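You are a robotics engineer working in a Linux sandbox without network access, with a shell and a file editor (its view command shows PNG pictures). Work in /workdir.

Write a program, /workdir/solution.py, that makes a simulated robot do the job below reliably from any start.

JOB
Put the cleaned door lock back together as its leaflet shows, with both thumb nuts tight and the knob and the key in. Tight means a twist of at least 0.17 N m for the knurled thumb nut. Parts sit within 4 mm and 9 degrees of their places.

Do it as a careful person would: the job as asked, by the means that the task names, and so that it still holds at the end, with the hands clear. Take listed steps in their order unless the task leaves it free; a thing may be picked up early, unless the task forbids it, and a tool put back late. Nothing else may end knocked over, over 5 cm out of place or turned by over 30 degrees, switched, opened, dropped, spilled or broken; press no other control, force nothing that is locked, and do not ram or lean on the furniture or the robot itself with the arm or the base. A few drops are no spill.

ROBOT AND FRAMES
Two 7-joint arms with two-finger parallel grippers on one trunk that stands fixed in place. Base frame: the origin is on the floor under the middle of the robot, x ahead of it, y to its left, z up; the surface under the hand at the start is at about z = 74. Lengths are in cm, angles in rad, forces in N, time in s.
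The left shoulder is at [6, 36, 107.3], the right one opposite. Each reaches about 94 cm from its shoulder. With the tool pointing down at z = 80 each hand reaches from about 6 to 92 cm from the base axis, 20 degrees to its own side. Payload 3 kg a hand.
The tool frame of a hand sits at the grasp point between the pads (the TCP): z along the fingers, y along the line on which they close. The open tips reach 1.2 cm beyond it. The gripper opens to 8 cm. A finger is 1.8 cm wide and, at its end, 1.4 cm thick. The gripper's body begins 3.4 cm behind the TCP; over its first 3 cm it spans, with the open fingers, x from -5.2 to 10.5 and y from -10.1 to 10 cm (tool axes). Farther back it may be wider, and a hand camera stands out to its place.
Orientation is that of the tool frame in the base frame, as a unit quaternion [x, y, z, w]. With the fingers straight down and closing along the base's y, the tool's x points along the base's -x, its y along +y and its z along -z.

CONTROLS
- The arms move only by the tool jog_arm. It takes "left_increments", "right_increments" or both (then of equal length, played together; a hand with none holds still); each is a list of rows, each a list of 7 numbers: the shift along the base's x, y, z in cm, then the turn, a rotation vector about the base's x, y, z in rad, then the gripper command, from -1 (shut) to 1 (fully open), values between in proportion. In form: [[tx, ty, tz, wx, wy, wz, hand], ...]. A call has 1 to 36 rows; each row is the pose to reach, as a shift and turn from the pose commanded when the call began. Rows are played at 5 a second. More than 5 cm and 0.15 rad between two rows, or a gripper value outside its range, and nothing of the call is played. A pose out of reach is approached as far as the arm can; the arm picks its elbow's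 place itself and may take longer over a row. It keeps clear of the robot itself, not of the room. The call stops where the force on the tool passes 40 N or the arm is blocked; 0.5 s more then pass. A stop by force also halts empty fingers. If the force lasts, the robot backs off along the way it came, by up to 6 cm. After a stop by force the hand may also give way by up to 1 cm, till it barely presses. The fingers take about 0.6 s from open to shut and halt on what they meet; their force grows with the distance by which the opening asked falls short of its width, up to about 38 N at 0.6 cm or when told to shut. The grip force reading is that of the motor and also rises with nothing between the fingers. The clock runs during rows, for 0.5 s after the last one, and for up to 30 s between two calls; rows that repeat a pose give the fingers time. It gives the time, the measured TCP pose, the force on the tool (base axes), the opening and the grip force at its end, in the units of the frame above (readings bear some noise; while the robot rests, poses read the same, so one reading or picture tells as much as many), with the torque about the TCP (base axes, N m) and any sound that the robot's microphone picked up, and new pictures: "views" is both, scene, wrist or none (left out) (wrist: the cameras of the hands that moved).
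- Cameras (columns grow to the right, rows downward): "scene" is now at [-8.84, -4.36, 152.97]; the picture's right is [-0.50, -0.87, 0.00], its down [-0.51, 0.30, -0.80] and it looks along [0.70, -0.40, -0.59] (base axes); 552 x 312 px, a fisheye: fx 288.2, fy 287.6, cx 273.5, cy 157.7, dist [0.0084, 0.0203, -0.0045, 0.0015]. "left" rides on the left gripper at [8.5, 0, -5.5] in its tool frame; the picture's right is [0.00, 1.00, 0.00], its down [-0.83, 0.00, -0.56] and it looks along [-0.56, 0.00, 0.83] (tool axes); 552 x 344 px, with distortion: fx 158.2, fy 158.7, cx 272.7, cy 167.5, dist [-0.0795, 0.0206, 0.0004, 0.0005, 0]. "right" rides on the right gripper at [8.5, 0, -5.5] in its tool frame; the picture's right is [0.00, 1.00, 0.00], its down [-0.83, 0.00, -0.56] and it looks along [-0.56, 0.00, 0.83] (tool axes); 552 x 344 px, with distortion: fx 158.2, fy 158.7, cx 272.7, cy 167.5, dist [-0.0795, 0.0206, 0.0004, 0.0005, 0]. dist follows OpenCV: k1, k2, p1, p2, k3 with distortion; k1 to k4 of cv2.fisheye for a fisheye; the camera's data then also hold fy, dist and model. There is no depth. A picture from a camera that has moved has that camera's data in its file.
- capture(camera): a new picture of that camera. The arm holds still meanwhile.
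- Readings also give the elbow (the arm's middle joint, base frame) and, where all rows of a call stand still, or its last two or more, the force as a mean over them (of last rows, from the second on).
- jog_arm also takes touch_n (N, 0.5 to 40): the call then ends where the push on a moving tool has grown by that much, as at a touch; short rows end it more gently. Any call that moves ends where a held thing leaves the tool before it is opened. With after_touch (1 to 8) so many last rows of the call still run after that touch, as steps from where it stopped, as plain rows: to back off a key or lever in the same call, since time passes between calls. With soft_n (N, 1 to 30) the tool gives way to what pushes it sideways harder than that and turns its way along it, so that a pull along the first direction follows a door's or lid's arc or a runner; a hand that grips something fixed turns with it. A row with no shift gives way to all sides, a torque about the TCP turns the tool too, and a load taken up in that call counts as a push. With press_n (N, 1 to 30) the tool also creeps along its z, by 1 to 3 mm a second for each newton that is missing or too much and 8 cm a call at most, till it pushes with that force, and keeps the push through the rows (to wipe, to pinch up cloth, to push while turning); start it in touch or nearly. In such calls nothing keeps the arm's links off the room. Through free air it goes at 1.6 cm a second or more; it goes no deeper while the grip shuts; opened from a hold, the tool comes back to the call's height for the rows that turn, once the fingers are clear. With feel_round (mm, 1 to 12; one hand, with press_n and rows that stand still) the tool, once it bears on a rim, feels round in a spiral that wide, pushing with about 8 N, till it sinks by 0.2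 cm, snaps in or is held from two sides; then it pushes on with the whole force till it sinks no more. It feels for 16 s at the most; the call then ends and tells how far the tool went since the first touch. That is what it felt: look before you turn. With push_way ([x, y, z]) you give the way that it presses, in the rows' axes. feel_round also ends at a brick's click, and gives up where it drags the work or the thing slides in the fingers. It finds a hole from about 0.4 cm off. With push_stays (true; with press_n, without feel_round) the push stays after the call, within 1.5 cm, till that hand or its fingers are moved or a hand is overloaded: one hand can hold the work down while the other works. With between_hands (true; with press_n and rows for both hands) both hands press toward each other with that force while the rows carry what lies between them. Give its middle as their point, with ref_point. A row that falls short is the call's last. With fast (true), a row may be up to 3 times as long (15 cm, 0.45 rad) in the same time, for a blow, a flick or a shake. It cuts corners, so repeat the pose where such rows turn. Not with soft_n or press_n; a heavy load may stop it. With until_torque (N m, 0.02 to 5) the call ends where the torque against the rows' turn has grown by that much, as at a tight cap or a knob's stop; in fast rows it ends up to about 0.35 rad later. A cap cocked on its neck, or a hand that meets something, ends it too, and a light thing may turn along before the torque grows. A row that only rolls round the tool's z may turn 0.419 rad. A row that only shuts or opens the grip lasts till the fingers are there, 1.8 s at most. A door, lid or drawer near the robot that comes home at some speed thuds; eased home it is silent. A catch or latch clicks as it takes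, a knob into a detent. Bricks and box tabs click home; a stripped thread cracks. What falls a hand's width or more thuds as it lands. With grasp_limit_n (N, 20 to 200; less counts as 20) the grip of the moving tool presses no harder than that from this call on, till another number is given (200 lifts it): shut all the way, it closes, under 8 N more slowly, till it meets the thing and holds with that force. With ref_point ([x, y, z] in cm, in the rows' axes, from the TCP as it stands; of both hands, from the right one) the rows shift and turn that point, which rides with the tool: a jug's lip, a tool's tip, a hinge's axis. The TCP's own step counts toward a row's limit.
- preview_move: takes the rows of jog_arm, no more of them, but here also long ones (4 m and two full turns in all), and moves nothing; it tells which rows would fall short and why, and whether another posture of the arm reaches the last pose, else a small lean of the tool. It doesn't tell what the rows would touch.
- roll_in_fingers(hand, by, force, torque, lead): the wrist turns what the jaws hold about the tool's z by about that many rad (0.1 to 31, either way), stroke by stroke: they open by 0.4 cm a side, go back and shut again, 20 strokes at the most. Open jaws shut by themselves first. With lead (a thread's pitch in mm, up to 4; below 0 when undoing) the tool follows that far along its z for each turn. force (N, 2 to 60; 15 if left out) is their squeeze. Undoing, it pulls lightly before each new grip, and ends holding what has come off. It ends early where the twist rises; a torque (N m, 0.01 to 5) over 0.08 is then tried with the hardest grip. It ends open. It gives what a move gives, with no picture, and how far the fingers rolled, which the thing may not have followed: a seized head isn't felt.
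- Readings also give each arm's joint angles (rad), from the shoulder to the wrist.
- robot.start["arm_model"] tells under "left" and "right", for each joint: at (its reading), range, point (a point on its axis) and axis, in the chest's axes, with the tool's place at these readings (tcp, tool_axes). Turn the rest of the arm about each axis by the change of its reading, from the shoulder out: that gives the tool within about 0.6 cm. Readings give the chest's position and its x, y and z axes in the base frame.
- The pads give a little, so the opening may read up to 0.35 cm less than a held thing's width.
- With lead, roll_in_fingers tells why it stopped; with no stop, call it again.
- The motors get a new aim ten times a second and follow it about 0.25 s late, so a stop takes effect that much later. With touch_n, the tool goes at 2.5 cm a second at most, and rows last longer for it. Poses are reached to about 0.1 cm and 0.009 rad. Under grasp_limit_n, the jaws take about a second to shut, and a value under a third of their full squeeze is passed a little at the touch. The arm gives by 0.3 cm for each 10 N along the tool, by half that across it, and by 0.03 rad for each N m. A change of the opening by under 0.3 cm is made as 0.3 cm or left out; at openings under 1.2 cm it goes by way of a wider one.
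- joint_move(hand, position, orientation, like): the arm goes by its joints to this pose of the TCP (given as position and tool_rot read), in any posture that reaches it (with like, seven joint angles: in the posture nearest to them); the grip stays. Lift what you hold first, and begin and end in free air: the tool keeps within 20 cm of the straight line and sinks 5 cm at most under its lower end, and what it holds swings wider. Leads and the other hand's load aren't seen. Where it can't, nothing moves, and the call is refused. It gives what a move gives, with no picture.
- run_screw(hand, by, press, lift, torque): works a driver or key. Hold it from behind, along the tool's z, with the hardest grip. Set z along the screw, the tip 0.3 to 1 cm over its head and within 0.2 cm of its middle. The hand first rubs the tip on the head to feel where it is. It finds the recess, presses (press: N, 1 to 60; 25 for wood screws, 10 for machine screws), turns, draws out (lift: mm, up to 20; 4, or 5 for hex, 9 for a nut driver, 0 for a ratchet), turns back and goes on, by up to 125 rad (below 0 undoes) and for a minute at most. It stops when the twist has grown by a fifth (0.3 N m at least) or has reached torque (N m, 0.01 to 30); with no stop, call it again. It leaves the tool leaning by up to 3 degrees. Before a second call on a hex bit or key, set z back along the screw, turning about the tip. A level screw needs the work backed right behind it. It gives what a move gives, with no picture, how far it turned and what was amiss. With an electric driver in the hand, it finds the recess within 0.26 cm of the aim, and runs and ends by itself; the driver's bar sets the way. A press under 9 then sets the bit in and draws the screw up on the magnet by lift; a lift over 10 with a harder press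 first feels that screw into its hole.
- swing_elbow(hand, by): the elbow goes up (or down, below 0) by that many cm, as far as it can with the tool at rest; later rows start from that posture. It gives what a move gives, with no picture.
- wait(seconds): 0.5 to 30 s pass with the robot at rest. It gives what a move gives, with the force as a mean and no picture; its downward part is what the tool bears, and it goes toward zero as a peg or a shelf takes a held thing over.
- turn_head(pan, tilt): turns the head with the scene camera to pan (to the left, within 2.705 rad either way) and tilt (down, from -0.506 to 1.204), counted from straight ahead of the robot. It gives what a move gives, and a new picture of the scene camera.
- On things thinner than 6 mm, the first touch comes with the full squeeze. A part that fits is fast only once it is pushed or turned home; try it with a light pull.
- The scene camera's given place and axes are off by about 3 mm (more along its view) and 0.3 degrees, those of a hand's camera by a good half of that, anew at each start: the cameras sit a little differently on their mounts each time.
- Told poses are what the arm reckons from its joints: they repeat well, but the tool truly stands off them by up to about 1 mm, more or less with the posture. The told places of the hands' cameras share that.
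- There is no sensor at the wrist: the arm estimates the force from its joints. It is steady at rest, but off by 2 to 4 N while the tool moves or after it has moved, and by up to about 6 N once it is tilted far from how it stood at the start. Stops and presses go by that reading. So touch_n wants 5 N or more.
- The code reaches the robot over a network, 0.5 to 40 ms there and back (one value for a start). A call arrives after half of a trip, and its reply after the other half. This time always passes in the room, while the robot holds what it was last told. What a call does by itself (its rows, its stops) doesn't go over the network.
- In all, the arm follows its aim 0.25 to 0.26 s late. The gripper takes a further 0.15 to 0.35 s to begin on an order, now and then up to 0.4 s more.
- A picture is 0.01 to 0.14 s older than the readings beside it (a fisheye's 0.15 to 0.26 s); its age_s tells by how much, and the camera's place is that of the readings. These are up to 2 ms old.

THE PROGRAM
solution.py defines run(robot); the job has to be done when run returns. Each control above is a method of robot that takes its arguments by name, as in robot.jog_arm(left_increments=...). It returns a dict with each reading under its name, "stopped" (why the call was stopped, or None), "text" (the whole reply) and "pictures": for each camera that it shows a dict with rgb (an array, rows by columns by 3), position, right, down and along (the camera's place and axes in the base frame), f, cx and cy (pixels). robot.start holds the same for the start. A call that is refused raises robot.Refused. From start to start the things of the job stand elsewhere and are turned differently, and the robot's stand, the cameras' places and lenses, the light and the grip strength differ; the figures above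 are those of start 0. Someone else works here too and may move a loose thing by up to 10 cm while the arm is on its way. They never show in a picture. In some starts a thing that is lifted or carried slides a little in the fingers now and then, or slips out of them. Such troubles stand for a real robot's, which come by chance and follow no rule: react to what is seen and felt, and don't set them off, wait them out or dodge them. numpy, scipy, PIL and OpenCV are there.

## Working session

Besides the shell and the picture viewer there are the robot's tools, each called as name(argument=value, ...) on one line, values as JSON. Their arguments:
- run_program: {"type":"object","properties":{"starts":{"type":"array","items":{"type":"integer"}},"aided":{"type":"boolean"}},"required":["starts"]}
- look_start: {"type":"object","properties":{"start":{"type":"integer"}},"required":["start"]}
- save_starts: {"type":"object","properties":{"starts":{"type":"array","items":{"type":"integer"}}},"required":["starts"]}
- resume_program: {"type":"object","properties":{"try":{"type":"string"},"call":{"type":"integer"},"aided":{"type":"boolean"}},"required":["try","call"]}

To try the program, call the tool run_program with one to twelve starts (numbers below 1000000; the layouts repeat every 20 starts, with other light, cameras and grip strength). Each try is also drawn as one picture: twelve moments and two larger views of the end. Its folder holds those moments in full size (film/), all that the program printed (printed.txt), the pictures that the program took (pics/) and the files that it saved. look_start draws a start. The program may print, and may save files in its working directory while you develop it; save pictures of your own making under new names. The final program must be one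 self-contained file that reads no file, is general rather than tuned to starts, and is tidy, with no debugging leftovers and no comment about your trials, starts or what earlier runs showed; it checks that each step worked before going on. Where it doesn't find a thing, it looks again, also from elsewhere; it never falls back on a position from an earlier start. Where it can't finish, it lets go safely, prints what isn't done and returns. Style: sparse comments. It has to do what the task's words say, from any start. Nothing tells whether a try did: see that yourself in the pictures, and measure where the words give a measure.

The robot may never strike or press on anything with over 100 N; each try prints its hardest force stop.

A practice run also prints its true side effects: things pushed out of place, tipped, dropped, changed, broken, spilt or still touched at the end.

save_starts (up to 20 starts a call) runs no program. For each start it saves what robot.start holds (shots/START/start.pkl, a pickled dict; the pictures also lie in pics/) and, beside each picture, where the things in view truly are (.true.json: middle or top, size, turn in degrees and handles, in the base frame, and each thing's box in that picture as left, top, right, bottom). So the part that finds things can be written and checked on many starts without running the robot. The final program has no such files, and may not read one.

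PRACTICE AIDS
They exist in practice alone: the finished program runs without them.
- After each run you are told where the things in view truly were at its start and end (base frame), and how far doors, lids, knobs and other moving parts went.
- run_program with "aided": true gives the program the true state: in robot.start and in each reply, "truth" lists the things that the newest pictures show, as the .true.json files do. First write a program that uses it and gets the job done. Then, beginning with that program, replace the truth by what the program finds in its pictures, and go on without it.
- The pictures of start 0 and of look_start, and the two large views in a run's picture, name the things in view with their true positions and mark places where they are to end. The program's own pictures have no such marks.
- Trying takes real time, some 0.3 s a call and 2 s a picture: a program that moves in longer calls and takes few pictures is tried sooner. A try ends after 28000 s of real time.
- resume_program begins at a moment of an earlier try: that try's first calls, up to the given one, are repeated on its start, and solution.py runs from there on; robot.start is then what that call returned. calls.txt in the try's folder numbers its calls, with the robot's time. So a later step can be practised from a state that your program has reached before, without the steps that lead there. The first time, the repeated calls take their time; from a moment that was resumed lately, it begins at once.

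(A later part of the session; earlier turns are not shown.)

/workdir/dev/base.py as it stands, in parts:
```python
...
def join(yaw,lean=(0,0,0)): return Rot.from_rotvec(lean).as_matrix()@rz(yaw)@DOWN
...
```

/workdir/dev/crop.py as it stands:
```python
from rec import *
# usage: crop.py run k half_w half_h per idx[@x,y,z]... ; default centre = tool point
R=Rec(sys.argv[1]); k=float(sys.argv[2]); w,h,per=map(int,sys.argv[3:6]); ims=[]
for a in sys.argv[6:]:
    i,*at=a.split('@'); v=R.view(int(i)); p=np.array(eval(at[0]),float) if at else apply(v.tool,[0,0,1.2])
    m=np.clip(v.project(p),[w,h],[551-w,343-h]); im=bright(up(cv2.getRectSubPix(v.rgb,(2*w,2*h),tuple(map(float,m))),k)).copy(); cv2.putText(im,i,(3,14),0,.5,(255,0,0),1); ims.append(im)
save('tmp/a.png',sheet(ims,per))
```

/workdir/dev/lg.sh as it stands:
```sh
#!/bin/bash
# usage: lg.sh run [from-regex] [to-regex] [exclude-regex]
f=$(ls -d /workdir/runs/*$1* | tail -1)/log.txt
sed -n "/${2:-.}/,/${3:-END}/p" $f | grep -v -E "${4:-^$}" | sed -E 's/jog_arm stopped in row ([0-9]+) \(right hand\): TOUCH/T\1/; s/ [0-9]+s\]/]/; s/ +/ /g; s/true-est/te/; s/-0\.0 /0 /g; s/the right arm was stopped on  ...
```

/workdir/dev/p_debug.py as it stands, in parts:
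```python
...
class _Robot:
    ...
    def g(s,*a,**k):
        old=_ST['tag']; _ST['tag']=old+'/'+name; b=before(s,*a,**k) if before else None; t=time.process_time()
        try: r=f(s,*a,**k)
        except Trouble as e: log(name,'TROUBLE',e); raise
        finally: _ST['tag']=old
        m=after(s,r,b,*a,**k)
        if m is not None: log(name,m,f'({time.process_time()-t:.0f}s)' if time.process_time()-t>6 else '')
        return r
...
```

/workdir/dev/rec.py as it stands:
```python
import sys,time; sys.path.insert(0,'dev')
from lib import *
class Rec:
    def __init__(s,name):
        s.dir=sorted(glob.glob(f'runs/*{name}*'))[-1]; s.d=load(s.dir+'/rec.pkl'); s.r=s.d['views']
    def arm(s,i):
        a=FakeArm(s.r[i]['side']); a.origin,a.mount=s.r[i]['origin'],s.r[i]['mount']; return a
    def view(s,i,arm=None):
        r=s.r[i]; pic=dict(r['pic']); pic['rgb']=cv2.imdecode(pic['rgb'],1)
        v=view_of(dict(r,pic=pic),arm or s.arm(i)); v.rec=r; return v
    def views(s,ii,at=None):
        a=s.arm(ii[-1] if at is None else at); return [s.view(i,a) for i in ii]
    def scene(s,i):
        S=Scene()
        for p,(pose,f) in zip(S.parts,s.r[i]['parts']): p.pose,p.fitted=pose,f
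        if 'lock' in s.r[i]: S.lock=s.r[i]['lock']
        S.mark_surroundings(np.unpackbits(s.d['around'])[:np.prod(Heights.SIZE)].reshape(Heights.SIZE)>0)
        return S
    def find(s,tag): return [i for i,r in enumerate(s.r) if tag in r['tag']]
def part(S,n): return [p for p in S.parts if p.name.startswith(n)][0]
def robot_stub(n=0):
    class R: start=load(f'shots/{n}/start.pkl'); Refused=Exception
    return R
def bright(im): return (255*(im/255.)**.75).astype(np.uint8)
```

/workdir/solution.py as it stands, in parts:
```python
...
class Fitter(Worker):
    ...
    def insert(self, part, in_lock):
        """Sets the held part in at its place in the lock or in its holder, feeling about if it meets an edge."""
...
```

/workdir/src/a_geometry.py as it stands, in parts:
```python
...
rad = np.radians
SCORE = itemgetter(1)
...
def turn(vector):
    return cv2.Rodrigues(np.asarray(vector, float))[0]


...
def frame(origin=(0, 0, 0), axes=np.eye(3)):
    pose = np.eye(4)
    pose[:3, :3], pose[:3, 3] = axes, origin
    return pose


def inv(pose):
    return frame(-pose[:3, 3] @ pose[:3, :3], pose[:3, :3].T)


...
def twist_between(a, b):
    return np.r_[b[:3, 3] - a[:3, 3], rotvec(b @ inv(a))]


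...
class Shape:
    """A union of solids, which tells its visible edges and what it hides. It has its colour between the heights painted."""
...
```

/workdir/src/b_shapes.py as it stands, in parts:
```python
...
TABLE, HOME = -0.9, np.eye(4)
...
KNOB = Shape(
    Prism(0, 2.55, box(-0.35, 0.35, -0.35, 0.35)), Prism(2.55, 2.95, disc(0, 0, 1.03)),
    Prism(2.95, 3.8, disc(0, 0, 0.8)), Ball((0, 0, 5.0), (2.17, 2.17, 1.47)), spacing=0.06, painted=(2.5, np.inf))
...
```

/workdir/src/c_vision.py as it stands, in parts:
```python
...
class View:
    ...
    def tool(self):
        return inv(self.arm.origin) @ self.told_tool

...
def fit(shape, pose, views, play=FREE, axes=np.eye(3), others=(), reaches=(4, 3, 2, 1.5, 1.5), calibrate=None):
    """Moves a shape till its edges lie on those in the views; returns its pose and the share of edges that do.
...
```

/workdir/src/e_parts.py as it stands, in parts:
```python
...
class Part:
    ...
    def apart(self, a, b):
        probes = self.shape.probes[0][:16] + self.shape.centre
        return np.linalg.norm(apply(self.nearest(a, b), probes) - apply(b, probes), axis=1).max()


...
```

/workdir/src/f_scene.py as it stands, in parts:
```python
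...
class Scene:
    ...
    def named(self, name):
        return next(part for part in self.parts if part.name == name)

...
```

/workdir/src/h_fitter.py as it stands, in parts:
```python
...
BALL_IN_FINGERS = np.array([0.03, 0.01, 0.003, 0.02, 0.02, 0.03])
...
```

View /workdir/tmp/a.png

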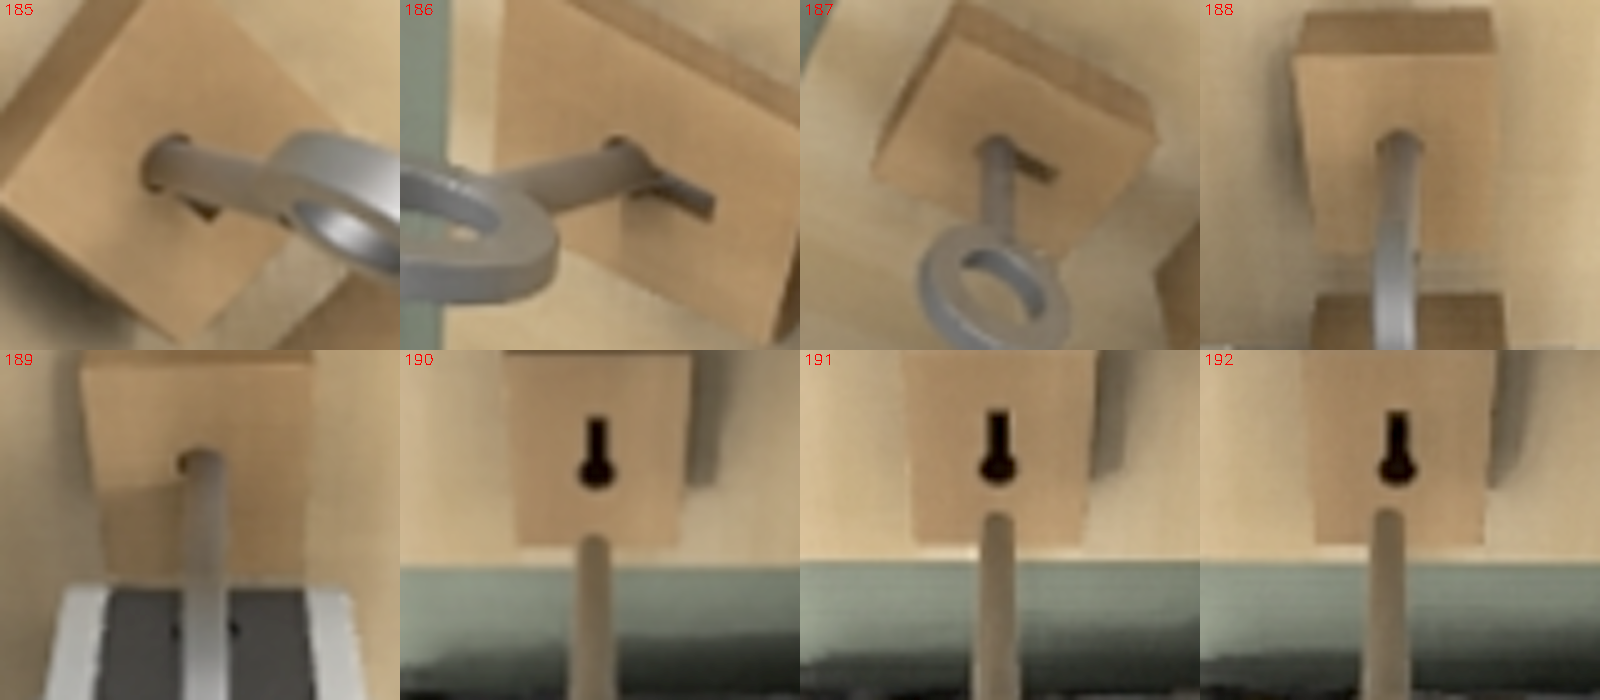

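```bash
cd /workdir; W=175 dev/lg.sh 013_start22 . END 'seen_held|check_hold \[|others|! T|step down' | awk -F'[][]' '$2<560' | cut -c1-150 | head -90
```

```text
[25] ! T11
[25] calibrate right origin [47.87 -6.52 74.89] yaw -89.9 tilt 0.0 mount [.15 -.06 .20](0 0 0) (7s)
[44] survey dea:1.03@-21,-5 bra:1.31@15,-6 cop:1.25@15,-12 lat:1.13@-3,-13 fol:1.00@11,-18 spr:0.83@23,-17 cov:1.19@-18,7 fir:1.04@22,11 sec:0.86@-11,
[55] inspect v16 dead bolt 1.14 [-21.27 -5.43 -0. ] yaw -93.4 tilt 0.0 te [-0.06 0.18 0.04] yaw -93 tilt 0 
[55] next_move right knob cost 0.0 open 6.2 lean 0 -> [14.8 3.2 0.3] yaw 0.0 tilt 0.0 
[61] inspect v19 knob 0.96 [-3.74 8.81 0. ] yaw -92.3 tilt 0.0 te [-0.06 0.12 -0.03] yaw -90 tilt 0 
[61] next_move right knob cost 0.0 open 6.2 lean 0 -> [14.8 3.2 0.3] yaw 0.0 tilt 0.0 
[68] grip knob w 4.29/4.4 F 22.4 hold [-.04 0 .03] 
[70] lift v23 0.59 [.05 0 0](0 1 0) 
[73] ! jog_arm stopped in row 12 (right hand): the held thing left the tool
[73] insert TROUBLE WAY: stopped in row 12 (right hand): the held thing left the tool; the commanded pose is now the measured one
[76] check_hold TROUBLE the knob has slid in the fingers
[76] insert TROUBLE the knob has slid in the fingers
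[76] recover 
[84] inspect v25 dead bolt 1.10 [-21.33 -5.45 0. ] yaw -93.3 tilt 0.0 te [-0. 0.2 0.04] yaw -93 tilt 0 
[84] next_move right dead bolt cost 1.8 open 3.1 lean 0 -> lock 
[90] grip dead bolt w 2.58/2.56 F 22.4 hold [.02 0 .04] 
[92] lift v29 0.62 [-.08 .02 0](0 0 0) 
[98] check_hold TROUBLE the dead bolt has slid in the fingers
[98] insert TROUBLE the dead bolt has slid in the fingers
[105] recover 
[112] inspect v32 dead bolt 1.11 [-11.98 -11.13 0. ] yaw 150.1 tilt 0.0 te [0.02 0.09 0.04] yaw 150 tilt 0 
[112] next_move right dead bolt cost 0.0 open 4.4 lean 0 -> lock 
[118] grip dead bolt w 2.58/2.56 F 21.5 hold [-.04 0 .06] 
[120] lift v36 0.61 [.01 .02 0](0 0 0) 
[126] check_hold TROUBLE the dead bolt has slid in the fingers
[126] insert TROUBLE the dead bolt has slid in the fingers
[134] recover 
[141] inspect v39 dead bolt 1.11 [-11.93 -11.11 0. ] yaw 59.5 tilt 0.0 te [-0. 0.17 0.04] yaw 60 tilt 0 
[141] next_move right dead bolt cost 0.0 open 4.4 lean 0 -> lock 
[147] grip dead bolt w 2.58/2.56 F 21.8 hold [.05 0 .04] 
[149] lift v43 0.64 [-.10 -.01 0](0 -2 0) 
[161] ! T8
[169] insert dead bolt short -0.01 
[180] verify v47 dead bolt OK 0.71 [-.04 -.01 .01](1 0 0) lock 0.57 [0 -.02 0](0 0 0) te [0.01 0.16 0.02] yaw 0 tilt 0
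[187] inspect v50 brass lever 1.03 [15.01 -6.06 1. ] yaw 0.1 tilt 0.0 te [-0.02 0.16 0.04] yaw 0 tilt 0 
[187] GONE knob te [-5.74 2.08 -0.03] yaw 120 tilt 0
[207] survey bra:1.03@15,-6 cop:1.19@15,-12 lat:1.09@-3,-13 fol:1.05@11,-18 spr:0.84@23,-17 cov:1.19@-18,7 fir:1.03@22,11 sec:1.04@-11,-3 key:0.86@23,
[207] next_move right brass lever cost 1.0 open 7.6 lean 0 -> lock 
[214] grip brass lever w 5.68/5.76 F 22.2 hold [0 0 -.05] 
[216] lift v63 0.70 [-.07 .01 0](0 -2 0) 
[225] insert brass lever short 0.15 
[234] verify v66 brass lever OK 0.68 [.01 -.01 .02](-1 0 0) lock 0.55 [-.16 -.05 0](0 0 0) te [0.04 0.09 0.01] yaw 0 tilt 0
[240] inspect v69 copper lever 1.39 [ 14.99 -12.01 1. ] yaw 0.3 tilt 0.0 te [-0.01 0.1 0.04] yaw 0 tilt 0 
[240] next_move right copper lever cost 0.0 open 4.4 lean 0 -> lock 
[247] grip copper lever w 2.49/2.56 F 22.0 hold [-.02 0 .02] 
[249] lift v73 0.43 [-.04 -.02 0](0 -1 0) 
[259] insert copper lever short 0.09 
[268] verify v76 copper lever OK 0.71 [-.01 -.01 .02](0 0 1) lock 0.62 [-.12 -.08 0](0 0 0) te [0.02 0.21 0.04] yaw 0 tilt 0
[274] inspect v79 latch 1.02 [ -3.44 -13.24 0. ] yaw 66.8 tilt 0.0 te [0. 0.18 0.04] yaw 67 tilt 0 
[274] next_move right latch cost 0.0 open 2.6 lean 0 -> lock 
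[281] grip latch w 0.78/0.8 F 22.3 hold [-.02 0 0] 
[283] lift v83 0.54 [.07 -.01 0](0 0 0) 
[295] ! T8
[295] insert latch short 0.20 
[304] verify v86 latch OK 0.69 [.13 -.05 .05](0 0 0) lock 0.55 [-.10 -.10 0](0 0 0) te [-0.04 0.18 -0.02] yaw 0 tilt 0
[310] inspect v89 follower 0.90 [ 11.37 -17.96 -0. ] yaw -53.5 tilt 0.0 te [-0.02 0.16 0.02] yaw 126 tilt 0 
[310] next_move right follower cost 0.0 open 3.4 lean 0 -> lock 
[316] grip follower w 1.62/1.64 F 22.1 hold [.03 0 -.02] 
[318] lift v93 0.42 [.03 .02 0](0 -2 0) 
[328] ! T16
[328] insert follower short 0.25 
[337] verify v96 follower OK 0.55 [-.03 0 -.05](0 0 -1) lock 0.54 [-.14 -.07 0](0 0 0) te [-0.05 0.1 0.07] yaw 178 tilt 0
[343] inspect v99 spring 0.90 [ 22.96 -16.72 -0.11] yaw -86.5 tilt 1.1 te [-0.01 0.11 0.12] yaw -86 tilt 0 
[343] next_move right knob cost 0.0 open 6.2 lean 0 -> [14.8 3.2 0.3] yaw 0.0 tilt 0.0 
[350] inspect v102 knob 0.91 [9.11 5.19 0. ] yaw 119.6 tilt 0.0 te [-0.02 0.12 -0.03] yaw 120 tilt 0 
[350] next_move right knob cost 0.0 open 6.2 lean 0 -> [14.8 3.2 0.3] yaw 0.0 tilt 0.0 
[356] grip knob w 4.29/4.4 F 21.6 hold [.03 0 -.02] 
[358] lift v106 0.45 [0 .01 0](0 3 0) 
[368] insert knob short 0.03 
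[370] next_move right spring cost 2.3 open 4.8 lean 5 -> [ 6. -14. 0.01] yaw 150.0 tilt 0.0 
[370] grip TROUBLE the right arm can't reach that far
[370] recover 
[382] inspect v109 spring 0.83 [ 22.94 -16.78 -0. ] yaw -86.3 tilt 0.0 te [0. 0.16 0.01] yaw -86 tilt 0 
[382] next_move right spring cost 2.8 open 4.8 lean 16 -> [ 6. -14. 0.01] yaw -120.0 tilt 0.0 
[389] grip spring w 2.93/3.0 F 22.0 hold [-.10 0 -.03] 
[391] lift v113 0.33 [-.09 0 0](0 0 0) 
[404] inspect v114 spring 0.87 [ 6.01 -14.05 -0.09] yaw -119.2 tilt 0.5 te [-0.06 0.07 0.1 ] yaw -120 tilt 0 
[404] next_move right spring cost 0.0 open 3.0 lean 1 -> lock 
[410] grip spring w 1.13/1.16 F 22.7 hold [0 0 -.03] 
[412] lift v118 0.43 [0 0 0](0 1 0) 
[423] ! T14
[430] ! T10
[437] ! T15
[444] ! T11
[450] ! T14
[455] ! T13
[462] ! T10
[463] insert TROUBLE the spring doesn't go in
[467] ! T13
```

```bash
cd /workdir; grep -h -E "roll_in|screw|verify.*nut|left the tool" runs/012_start22/log.txt runs/011_start22/log.txt runs/010_start20/log.txt | cut -c1-260 | head -30; grep -n -i -E "slip|left the" runs/013_start22/calls.txt | head; sed -n 420,430p runs/013_start32/calls.txt
```

```text
[160 294s]    ! jog_arm stops so far: 1, the hardest at 40 N stopped in row 1 (right hand): the held thing left the tool
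[160 294s] insert TROUBLE the right arm was stopped on its way: stopped in row 1 (right hand): the held thing left the tool; the commanded pose is now the measured one
[259 461s]    ! roll_in_fingers fingers rolled: 15.882 strokes: 6
[260 528s]    ! roll_in_fingers fingers rolled: 14.416 strokes: 7 stopped: the twist at the wrist rose to the torque asked for
[293 625s]    ! roll_in_fingers fingers rolled: 16.057 strokes: 6
[294 652s]    ! roll_in_fingers fingers rolled: 3.142 strokes: 2 stopped: the grip shut on nothing
[295 654s]    ! roll_in_fingers fingers rolled: 0.0 strokes: 0 stopped: the jaws are shut, and hold nothing
[344 717s]    ! jog_arm stopped in row 2 (right hand): the held thing left the tool
[344 717s] lower TROUBLE the right arm was stopped on its way: stopped in row 2 (right hand): the held thing left the tool; the commanded pose is now the measured one
[56 124s]    ! jog_arm stopped in row 9 (right hand): the held thing left the tool; the commanded pose is now the measured one | right joints allow a turn about the tool's z of: [6.283, -0.698] stopped in row 9 (right hand): the held thing left the tool; the c
[56 124s] lower TROUBLE the right arm was stopped on its way: stopped in row 9 (right hand): the held thing left the tool; the commanded pose is now the measured one
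420 758.4 s capture
421 759.5 s jog_arm
422 760.4 s jog_arm
423 762.1 s jog_arm
424 827.5 s roll_in_fingers
425 890.4 s roll_in_fingers
426 923.8 s roll_in_fingers
427 925.4 s jog_arm
428 926.5 s jog_arm
429 928.0 s jog_arm
430 929.8 s jog_arm
```

```bash
cd /workdir; ls runs/012_start22; grep -n -E "TIGHT|roll\(" runs/012_start22/solution.py 2>/dev/null | head; W=170 dev/lg.sh 012_start22 | awk -F'[][]' '$2>250 && $2<300' | head -24; python - <<'E'
import sys; sys.path.insert(0,'dev')
from rec import *
for run in ('012_start22','013_start22','013_start32'):
    R=Rec(run); last=None
    for i,r in enumerate(R.r):
        c=[t for t in r['truth'] or [] if 'case' in t['name'] and 'size' in t]
        if c:
            k=(tuple(np.round(c[0]['centre'][:2],1)),c[0].get('yaw'))
            if k!=last: print(run,i,r['n'],r['tag'][-22:],k)
            last=k
print(R.r[-1]['truth'][:3])
E
```

```text
calls.txt
film
film.png
log.txt
pics
printed.txt
rec.pkl
solution.py
92:    for (ax, ay), (bx, by) in zip(ring, np.roll(ring, -1, 0)):
139:            for before, a, b in zip(np.roll(corners, 1, 0), corners, np.roll(corners, -1, 0)):
1057:    TIGHTNESS = ((0, 0.9, 0.5), (0.5, 0.5, 0.3), (1.8, 0.25, 0.1))
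1079:        index, (extra, slack, margin) = np.tile(index, 3), np.repeat(self.TIGHTNESS, len(index), 0).T
[252] check_hold v66 0.58 [0.13 0. 0. ] [-0. -0.1 0. ] loose 0.70 [ 0.16 0. -0.01] [-0.1 -1.6 0. ] lock [-0.02 -0.03] 0 
[254] check_hold v67 0.48 [0.1 0. 0. ] [-0. -0.1 0. ] loose 0.67 [ 0.19 -0. -0.03] [-0. -2.3 0. ] lock [ 0.01 -0. ] 0.0 
[259] ! jog_arm stops so far: 1, the hardest at 40 N stopped in row 9 (right hand): TOUCH
[259] insert short 0.11 
[270] verify v68 follower OK 0.60 off [ 0.03 -0.03 0.1 ] [ 1.1 -0.6 -3.3] lock 0.57 [-0.08 -0.14 0. ] [ 0. -0. 0.1] te [-0.04 0.11 0.01] yaw -3 tilt 0 
[277] inspect v71 spring 0.65 [13.44 19.77 -0.97] yaw -176.7 tilt 3.7 te [ 9.58 -36.32 0.97] yaw -86 tilt 0 
[277] next_move TROUBLE there is no room to take the spring
[279] recover 
[279] next_move TROUBLE there is no room to take the spring
[281] recover 
[281] next_move TROUBLE there is no room to take the spring
[283] recover 
[283] next_move TROUBLE there is no room to take the spring
[285] recover 
[285] next_move TROUBLE there is no room to take the spring
[287] recover 
[287] next_move TROUBLE there is no room to take the spring
[289] recover 
[289] next_move TROUBLE there is no room to take the spring
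[291] recover 
[291] next_move TROUBLE there is no room to take the spring
[293] recover 
[293] next_move TROUBLE there is no room to take the spring
[295] recover 
012_start22 0 6  ((np.float64(48.0), np.float64(-6.5)), -90.0)
012_start22 37 141 /verify ((np.float64(48.0), np.float64(-6.4)), -90.0)
012_start22 50 196 /verify ((np.float64(47.9), np.float64(-6.4)), -90.0)
013_start22 0 6  ((np.float64(48.0), np.float64(-6.5)), -90.0)
013_start22 66 230 /verify ((np.float64(47.9), np.float64(-6.4)), -90.0)
013_start22 121 425 /insert/check_hold ((np.float64(47.9), np.float64(-6.5)), -91.0)
013_start22 123 439 /insert/check_hold ((np.float64(48.0), np.float64(-6.7)), -91.0)
013_start22 127 472  ((np.float64(48.0), np.float64(-6.9)), -92.0)
013_start22 134 497 /insert/check_hold ((np.float64(48.0), np.float64(-7.0)), -92.0)
013_start22 136 514 /verify ((np.float64(48.0), np.float64(-7.4)), -92.0)
013_start22 162 627 /verify ((np.float64(48.0), np.float64(-7.3)), -92.0)
013_start22 172 666 /verify ((np.float64(48.0), np.float64(-7.5)), -92.0)
013_start22 182 705 /verify ((np.float64(47.9), np.float64(-7.9)), -93.0)
013_start22 189 727 /lift ((np.float64(47.8), np.float64(-7.9)), -93.0)
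013_start32 0 6  ((np.float64(48.0), np.float64(-6.5)), -90.0)
013_start32 33 108 /verify ((np.float64(48.0), np.float64(-6.4)), -90.0)
013_start32 77 278 /verify ((np.float64(48.1), np.float64(-6.4)), -90.0)
013_start32 114 433 /verify ((np.float64(48.1), np.float64(-6.4)), -89.0)
013_start32 129 498 /verify ((np.float64(47.9), np.float64(-6.5)), -91.0)
[{'name': 'brass latch bolt', 'centre': [50.4, -4.0, 76.1], 'size': [12.8, 4.0, 1.6], 'yaw': -91.0, 'tilt': 0, 'foot_top_z': [75.3, 76.9]}, {'name': 'brass follower', 'centre': [50.2, -8.7, 76.1], 'size': [1.7, 2.8, 1.6], 'yaw': 89.0, 'tilt': 0, 'foot_top_z': [75.3, 76.9]}, {'name': 'coil spring', 'centre': [50.2, -12.0, 75.9], 'size': [3.0, 1.2, 1.2], 'yaw': 89.0, 'tilt': 22, 'foot_top_z': [75.1, 76.7]}]
```

```bash
cd /workdir; grep -n -E "TIGHT|arm.roll\(" runs/011_start22/solution.py | head -5;  python - <<'E'
import sys; sys.path.insert(0,'dev')
from rec import *
R=Rec('011_start22'); last=None
for i,r in enumerate(R.r):
    c=[t for t in r['truth'] or [] if 'case' in t['name'] and 'size' in t]
    if c:
        k=(np.round(c[0]['centre'][:2],1).tolist(),c[0].get('yaw'))
        if k!=last: print(i,r['n'],r['tag'][-22:],k)
        last=k
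E
W=170 dev/lg.sh 011_start22 | awk -F'[][]' '$2>250 && $2<275' | head
```

```text
0 6  ([48.0, -6.5], -90.0)
59 168 /verify ([48.1, -6.6], -89.0)
86 265 /verify ([47.8, -7.0], -95.0)
95 300 /verify ([47.5, -6.8], -98.0)
[252] check_hold v84 sup 0.57 lock [-0.02 0.01 0. ] [-0. 0. 0.] slid [-0.04 0. -0. ] [-0. -0.7 -0. ] off [ 0.02 -0.07 1.03] [-0. -1.1 0.4] te [0.01 0.13 0.05] yaw -117 ti
[257] check_hold v85 sup 0.62 lock [0.01 0. 0. ] [-0. 0. 0.2] slid [-0.05 -0.01 -0. ] [-0. -0.6 -0. ] off [ 0.01 -0.03 1.03] [ 0.1 -0.5 -0.1] te [-0.09 0.11 0.05] yaw -11
[258] ! T5
[258] lower short 0.62 F [ 1.5 -0.2 0.2] 
[259] ! roll_in_fingers fingers rolled: 15.882 strokes: 6
[260] ! roll_in_fingers fingers rolled: 14.416 strokes: 7 stopped: the twist at the wrist rose to the torque asked for
[267] verify v86 sup 0.6676932905219074 off [0.53 0.27 0.13] [ 2.6 -1.9 -2.1] te [0.01 0.13 0.05] yaw -60 tilt 0 
[273] inspect v88 second nut merit 1.04 [-10.86 -3.3 -0.05] yaw -9.1 tilt 2.2 te [0.02 0.15 0.01] yaw 7 tilt 0 
[273] plan second nut tool [-10.88 -3.25 1.42] yaw -174.1 tilt 177.8 open 4.2 
```

```bash
cd /workdir; grep -n -E "torque" runs/011_start22/solution.py | head -5; grep -n "roll_in" runs/011_start22/calls.txt | head -3; ls runs/013_start32/film | head -20; cat runs/013_start32/printed.txt
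```

```text
615:        self.force, self.torque = own("contact_force"), own("ft_torque")
1194:            reply = arm.read(arm.robot.roll_in_fingers(hand=arm.side, by=30, torque=0.25, lead=1.0))
259:259 460.8 s roll_in_fingers
260:260 527.6 s roll_in_fingers
293:293 624.6 s roll_in_fingers
00_0s.png
01_47s.png
02_74s.png
03_158s.png
04_222s.png
05_308s.png
06_384s.png
07_532s.png
08_745s.png
09_1069s.png
10_1200s.png
11_1388s.png
the cover has slid in the fingers
the right arm was stopped on its way: out of reach
the right arm was stopped on its way: out of reach
```

```bash
cd /workdir; cat > dev/t12.py <<'E'
from rec import *
SL=np.array([0.2, 0.01, 0.003, 0.003, 0.1, 0.003])
for run in sys.argv[1:]:
    R=Rec(run); last=None
    for i in R.find('check_hold'):
        r=R.r[i]; S=R.scene(i); p=S.named(r['held']); v=R.view(i); tool=v.tool; g=r['gripped']
        first=(R.r[i-1]['tag']!=r['tag'])
        if not first and p.name not in('latch','cover'): continue
        res=[]
        for a in (0,10,-10,22,-22):
            pose,s=fit(p.shape,tool@frame(axes=turn(Y*rad(a)))@g,[v],SL,tool[:3,:3],(),(6,4,3,2,1.5,1.5))
            res.append((inv(tool)@pose,s))
        def d(q): t=twist_between(HOME,q[0]@inv(g)); return f"{q[1]:.2f} x{t[0]:.2f} p{np.degrees(t[4]):.0f} a{p.apart(q[0],g):.2f}"
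        b=max(res,key=SCORE)
        print(run[-2:],i,'F' if first else ' ',p.name[:6],d(res[0]),'|',d(b) if b[1]>res[0][1]+.02 else '')
E
python dev/t12.py 013_start22 013_start29 013_start32 | awk '{printf "%-62s%s", $0, (NR%2?"":"\n")}'
```

```text
22 24 F knob 0.16 x-0.02 p1 a0.06 | 0.22 x0.07 p12 a1.04      22 30 F dead b 0.42 x0.11 p1 a0.14 |                          
22 37 F dead b 0.31 x-0.06 p-0 a0.07 | 0.33 x0.44 p-6 a1.30   22 44 F dead b 0.43 x-0.19 p-1 a0.25 |                        
22 64 F brass  0.76 x-0.03 p-1 a0.06 |                        22 74 F copper 0.59 x-0.11 p-1 a0.14 |                        
22 84 F latch 0.34 x0.08 p-1 a0.13 |                          22 85   latch 0.43 x0.06 p-0 a0.10 |                          
22 94 F follow 0.51 x-0.08 p-0 a0.08 |                        22 107 F knob 0.42 x-0.13 p0 a0.14 | 0.45 x-0.11 p0 a0.12     
22 119 F spring 0.39 x0.01 p-3 a0.08 | 0.44 x-0.05 p12 a0.35  22 132 F spring 0.40 x0.08 p0 a0.09 | 0.49 x-0.08 p-27 a0.95  
22 144 F cover 0.28 x0.02 p-3 a0.32 |                         22 150 F cover 0.41 x0.08 p-3 a0.38 |                         
22 151   cover 0.38 x0.12 p-3 a0.29 |                         22 152   cover 0.42 x0.04 p-2 a0.25 |                         
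22 153   cover 0.31 x0.00 p-1 a0.10 |                         22 154   cover 0.21 x-0.08 p1 a0.12 | 0.24 x-0.12 p-5 a0.93   
22 160 F cover 0.44 x0.15 p2 a0.30 |                          22 161   cover 0.45 x0.15 p2 a0.30 |                          
22 170 F first  0.53 x-0.01 p-1 a0.04 |                       22 180 F second 0.55 x0.14 p-1 a0.13 |                        
22 190 F key 0.53 x-0.16 p0 a0.17 | 0.58 x0.02 p-23 a2.32     29 21 F dead b 0.50 x-0.11 p-1 a0.13 |                        
29 31 F brass  0.64 x-0.06 p-1 a0.09 |                        29 41 F copper 0.62 x-0.02 p-2 a0.09 |                        
29 51 F latch 0.41 x0.16 p-0 a0.17 |                          29 52   latch 0.38 x0.18 p-0 a0.19 |                          
29 61 F follow 0.40 x0.08 p-1 a0.07 |                         29 88 F spring 0.59 x0.07 p-0 a0.07 | 0.63 x0.16 p12 a0.52    
29 98 F cover 0.24 x0.16 p-6 a0.62 | 0.46 x0.07 p-8 a1.21     29 104 F cover 0.26 x0.01 p-4 a0.43 | 0.30 x0.01 p-6 a1.09    
29 110 F cover 0.62 x0.15 p-0 a0.15 |                         29 111   cover 0.57 x0.17 p-0 a0.17 |                         
29 123 F cover 0.15 x-0.02 p-3 a0.34 | 0.65 x0.14 p-8 a1.29   29 129 F cover 0.24 x-0.21 p-1 a0.24 | 0.58 x-0.10 p10 a1.44  
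29 135 F cover 0.29 x-0.16 p1 a0.18 | 0.60 x0.01 p-7 a1.44    29 141 F cover 0.12 x0.18 p6 a0.83 | 0.17 x0.27 p25 a4.47     
29 147 F cover 0.64 x0.01 p-0 a0.06 |                         29 148   cover 0.71 x0.04 p-0 a0.04 |                         
29 149   cover 0.67 x0.08 p-0 a0.08 |                         29 150   cover 0.66 x0.07 p-0 a0.08 |                         
29 151   cover 0.74 x0.02 p-0 a0.04 |                         29 152   cover 0.68 x0.02 p0 a0.07 |                          
29 153   cover 0.70 x0.04 p-0 a0.07 |                         29 154   cover 0.66 x0.03 p-0 a0.07 |                         
29 160 F cover 0.30 x-0.23 p2 a0.30 | 0.60 x0.22 p-9 a1.29    29 166 F cover 0.43 x-0.09 p0 a0.11 | 0.50 x0.07 p-7 a1.47    
29 167   cover 0.42 x-0.05 p-1 a0.12 | 0.49 x0.12 p-9 a1.60   29 168   cover 0.39 x-0.06 p0 a0.09 | 0.51 x0.12 p-8 a1.58    
29 169   cover 0.40 x-0.03 p-1 a0.11 | 0.50 x0.14 p-8 a1.58   29 170   cover 0.38 x-0.02 p0 a0.08 | 0.51 x0.16 p-8 a1.58    
29 171   cover 0.41 x-0.07 p-0 a0.12 | 0.50 x0.10 p-8 a1.57   29 172   cover 0.41 x-0.04 p-1 a0.12 | 0.49 x0.14 p-9 a1.65   
29 173   cover 0.40 x0.00 p-1 a0.09 | 0.51 x0.16 p-8 a1.58    29 179 F cover 0.35 x0.04 p-3 a0.22 | 0.64 x0.04 p-8 a1.03    
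29 180   cover 0.30 x0.04 p-3 a0.24 | 0.63 x0.05 p-9 a1.08    29 181   cover 0.30 x0.03 p-3 a0.23 | 0.63 x0.04 p-9 a1.08    
29 182   cover 0.30 x0.03 p-3 a0.21 | 0.62 x0.04 p-9 a1.08    29 183   cover 0.30 x0.03 p-3 a0.25 | 0.63 x0.04 p-9 a1.08    
29 184   cover 0.30 x0.03 p-3 a0.21 | 0.62 x0.04 p-8 a1.06    29 185   cover 0.29 x0.03 p-3 a0.25 | 0.62 x0.03 p-9 a1.08    
29 186   cover 0.32 x0.03 p-3 a0.26 | 0.61 x0.03 p-9 a1.08    29 192 F cover 0.28 x-0.31 p0 a0.32 | 0.56 x-0.25 p9 a1.33    
32 21 F dead b 0.47 x-0.10 p-1 a0.13 |                        32 31 F brass  0.65 x-0.01 p-2 a0.06 |                        
32 41 F copper 0.62 x-0.13 p-0 a0.14 |                        32 51 F latch 0.49 x0.23 p0 a0.23 |                           
32 52   latch 0.45 x0.20 p-0 a0.20 |                          32 53   latch 0.22 x-0.06 p1 a0.13 | 0.51 x0.14 p10 a1.11     
32 54   latch 0.28 x-0.12 p-1 a0.17 | 0.55 x0.10 p10 a1.12    32 55   latch 0.28 x-0.15 p-1 a0.19 | 0.47 x0.09 p10 a1.12    
32 64 F follow 0.64 x0.06 p-1 a0.04 | 0.68 x0.18 p1 a0.25     32 74 F spring 0.63 x0.05 p1 a0.07 |                          
32 85 F cover 0.20 x0.27 p-4 a0.42 | 0.41 x0.14 p-9 a1.37     32 91 F cover 0.45 x0.05 p-1 a0.11 | 0.50 x0.02 p2 a0.36      
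32 92   cover 0.50 x0.04 p-1 a0.14 |                          32 112 F first  0.43 x0.16 p-1 a0.15 |                        
32 127 F second 0.65 x-0.03 p4 a0.08 |                        32 137 F key 0.52 x-0.04 p-1 a0.10 |                          
32 147 F knob 0.41 x-0.12 p2 a0.15 |                          
```

```bash
cd /workdir; cat > tmp/k.py <<'E'
import sys; sys.path.insert(0,'dev')
from rec import *
SP=Shape(KNOB.solids[0],spacing=0.04)
for run,ii in (('013_start32',(147,148)),('013_start22',(107,108))):
    R=Rec(run)
    for i in ii:
        r=R.r[i]; v=R.view(i); tool=v.tool; g=r['gripped']
        pose,s=fit(KNOB,tool@g,[v],BALL_IN_FINGERS,tool[:3,:3],reaches=(3,2,1.5,1.5))
        out=[]
        for a in range(-45,45,10):
            q=pose@frame(axes=turn(Z*rad(a)))
            q2,s2=fit(SP,q,[v],np.array([.1,.1,.01,1e-4,1e-4,.1]),others=[(KNOB,q)],reaches=(2,1.5,1.5))
            out.append(f"{a}>{np.degrees(twist_between(pose,q2)[5]):.0f}:{s2:.2f}")
        print(run,i,'rel yaw %.0f'%np.degrees(np.arctan2(g[1,0],g[0,0])),' '.join(out))
E
python tmp/k.py; python dev/crop.py 013_start32 7 30 28 4 146 147 148 142@14.8,3.2,3; cp tmp/a.png tmp/b.png; python dev/crop.py 013_start22 7 30 28 4 107 108 102@9.1,5.2,1.5 103@9.1,5.2,1.5; python -c "
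import cv2,numpy as np; cv2.imwrite('tmp/a.png',np.vstack([cv2.imread('tmp/b.png'),cv2.imread('tmp/a.png')]))"
```

```text
013_start32 147 rel yaw 180 -45>-46:0.36 -35>-25:0.39 -25>-9:0.62 -15>-4:0.85 -5>-3:0.85 5>3:0.84 15>3:0.81 25>5:0.77 35>30:0.36
013_start32 148 rel yaw 180 -45>-47:0.29 -35>-36:0.20 -25>-6:0.70 -15>-5:0.77 -5>-4:0.77 5>2:0.79 15>3:0.78 25>5:0.76 35>32:0.35
013_start22 107 rel yaw 180 -45>-46:0.34 -35>-32:0.32 -25>-8:0.75 -15>-6:0.79 -5>-5:0.80 5>3:0.78 15>4:0.75 25>8:0.60 35>32:0.36
013_start22 108 rel yaw 180 -45>-45:0.19 -35>-36:0.20 -25>-7:0.76 -15>-5:0.78 -5>-4:0.79 5>3:0.77 15>4:0.78 25>6:0.69 35>27:0.43
```

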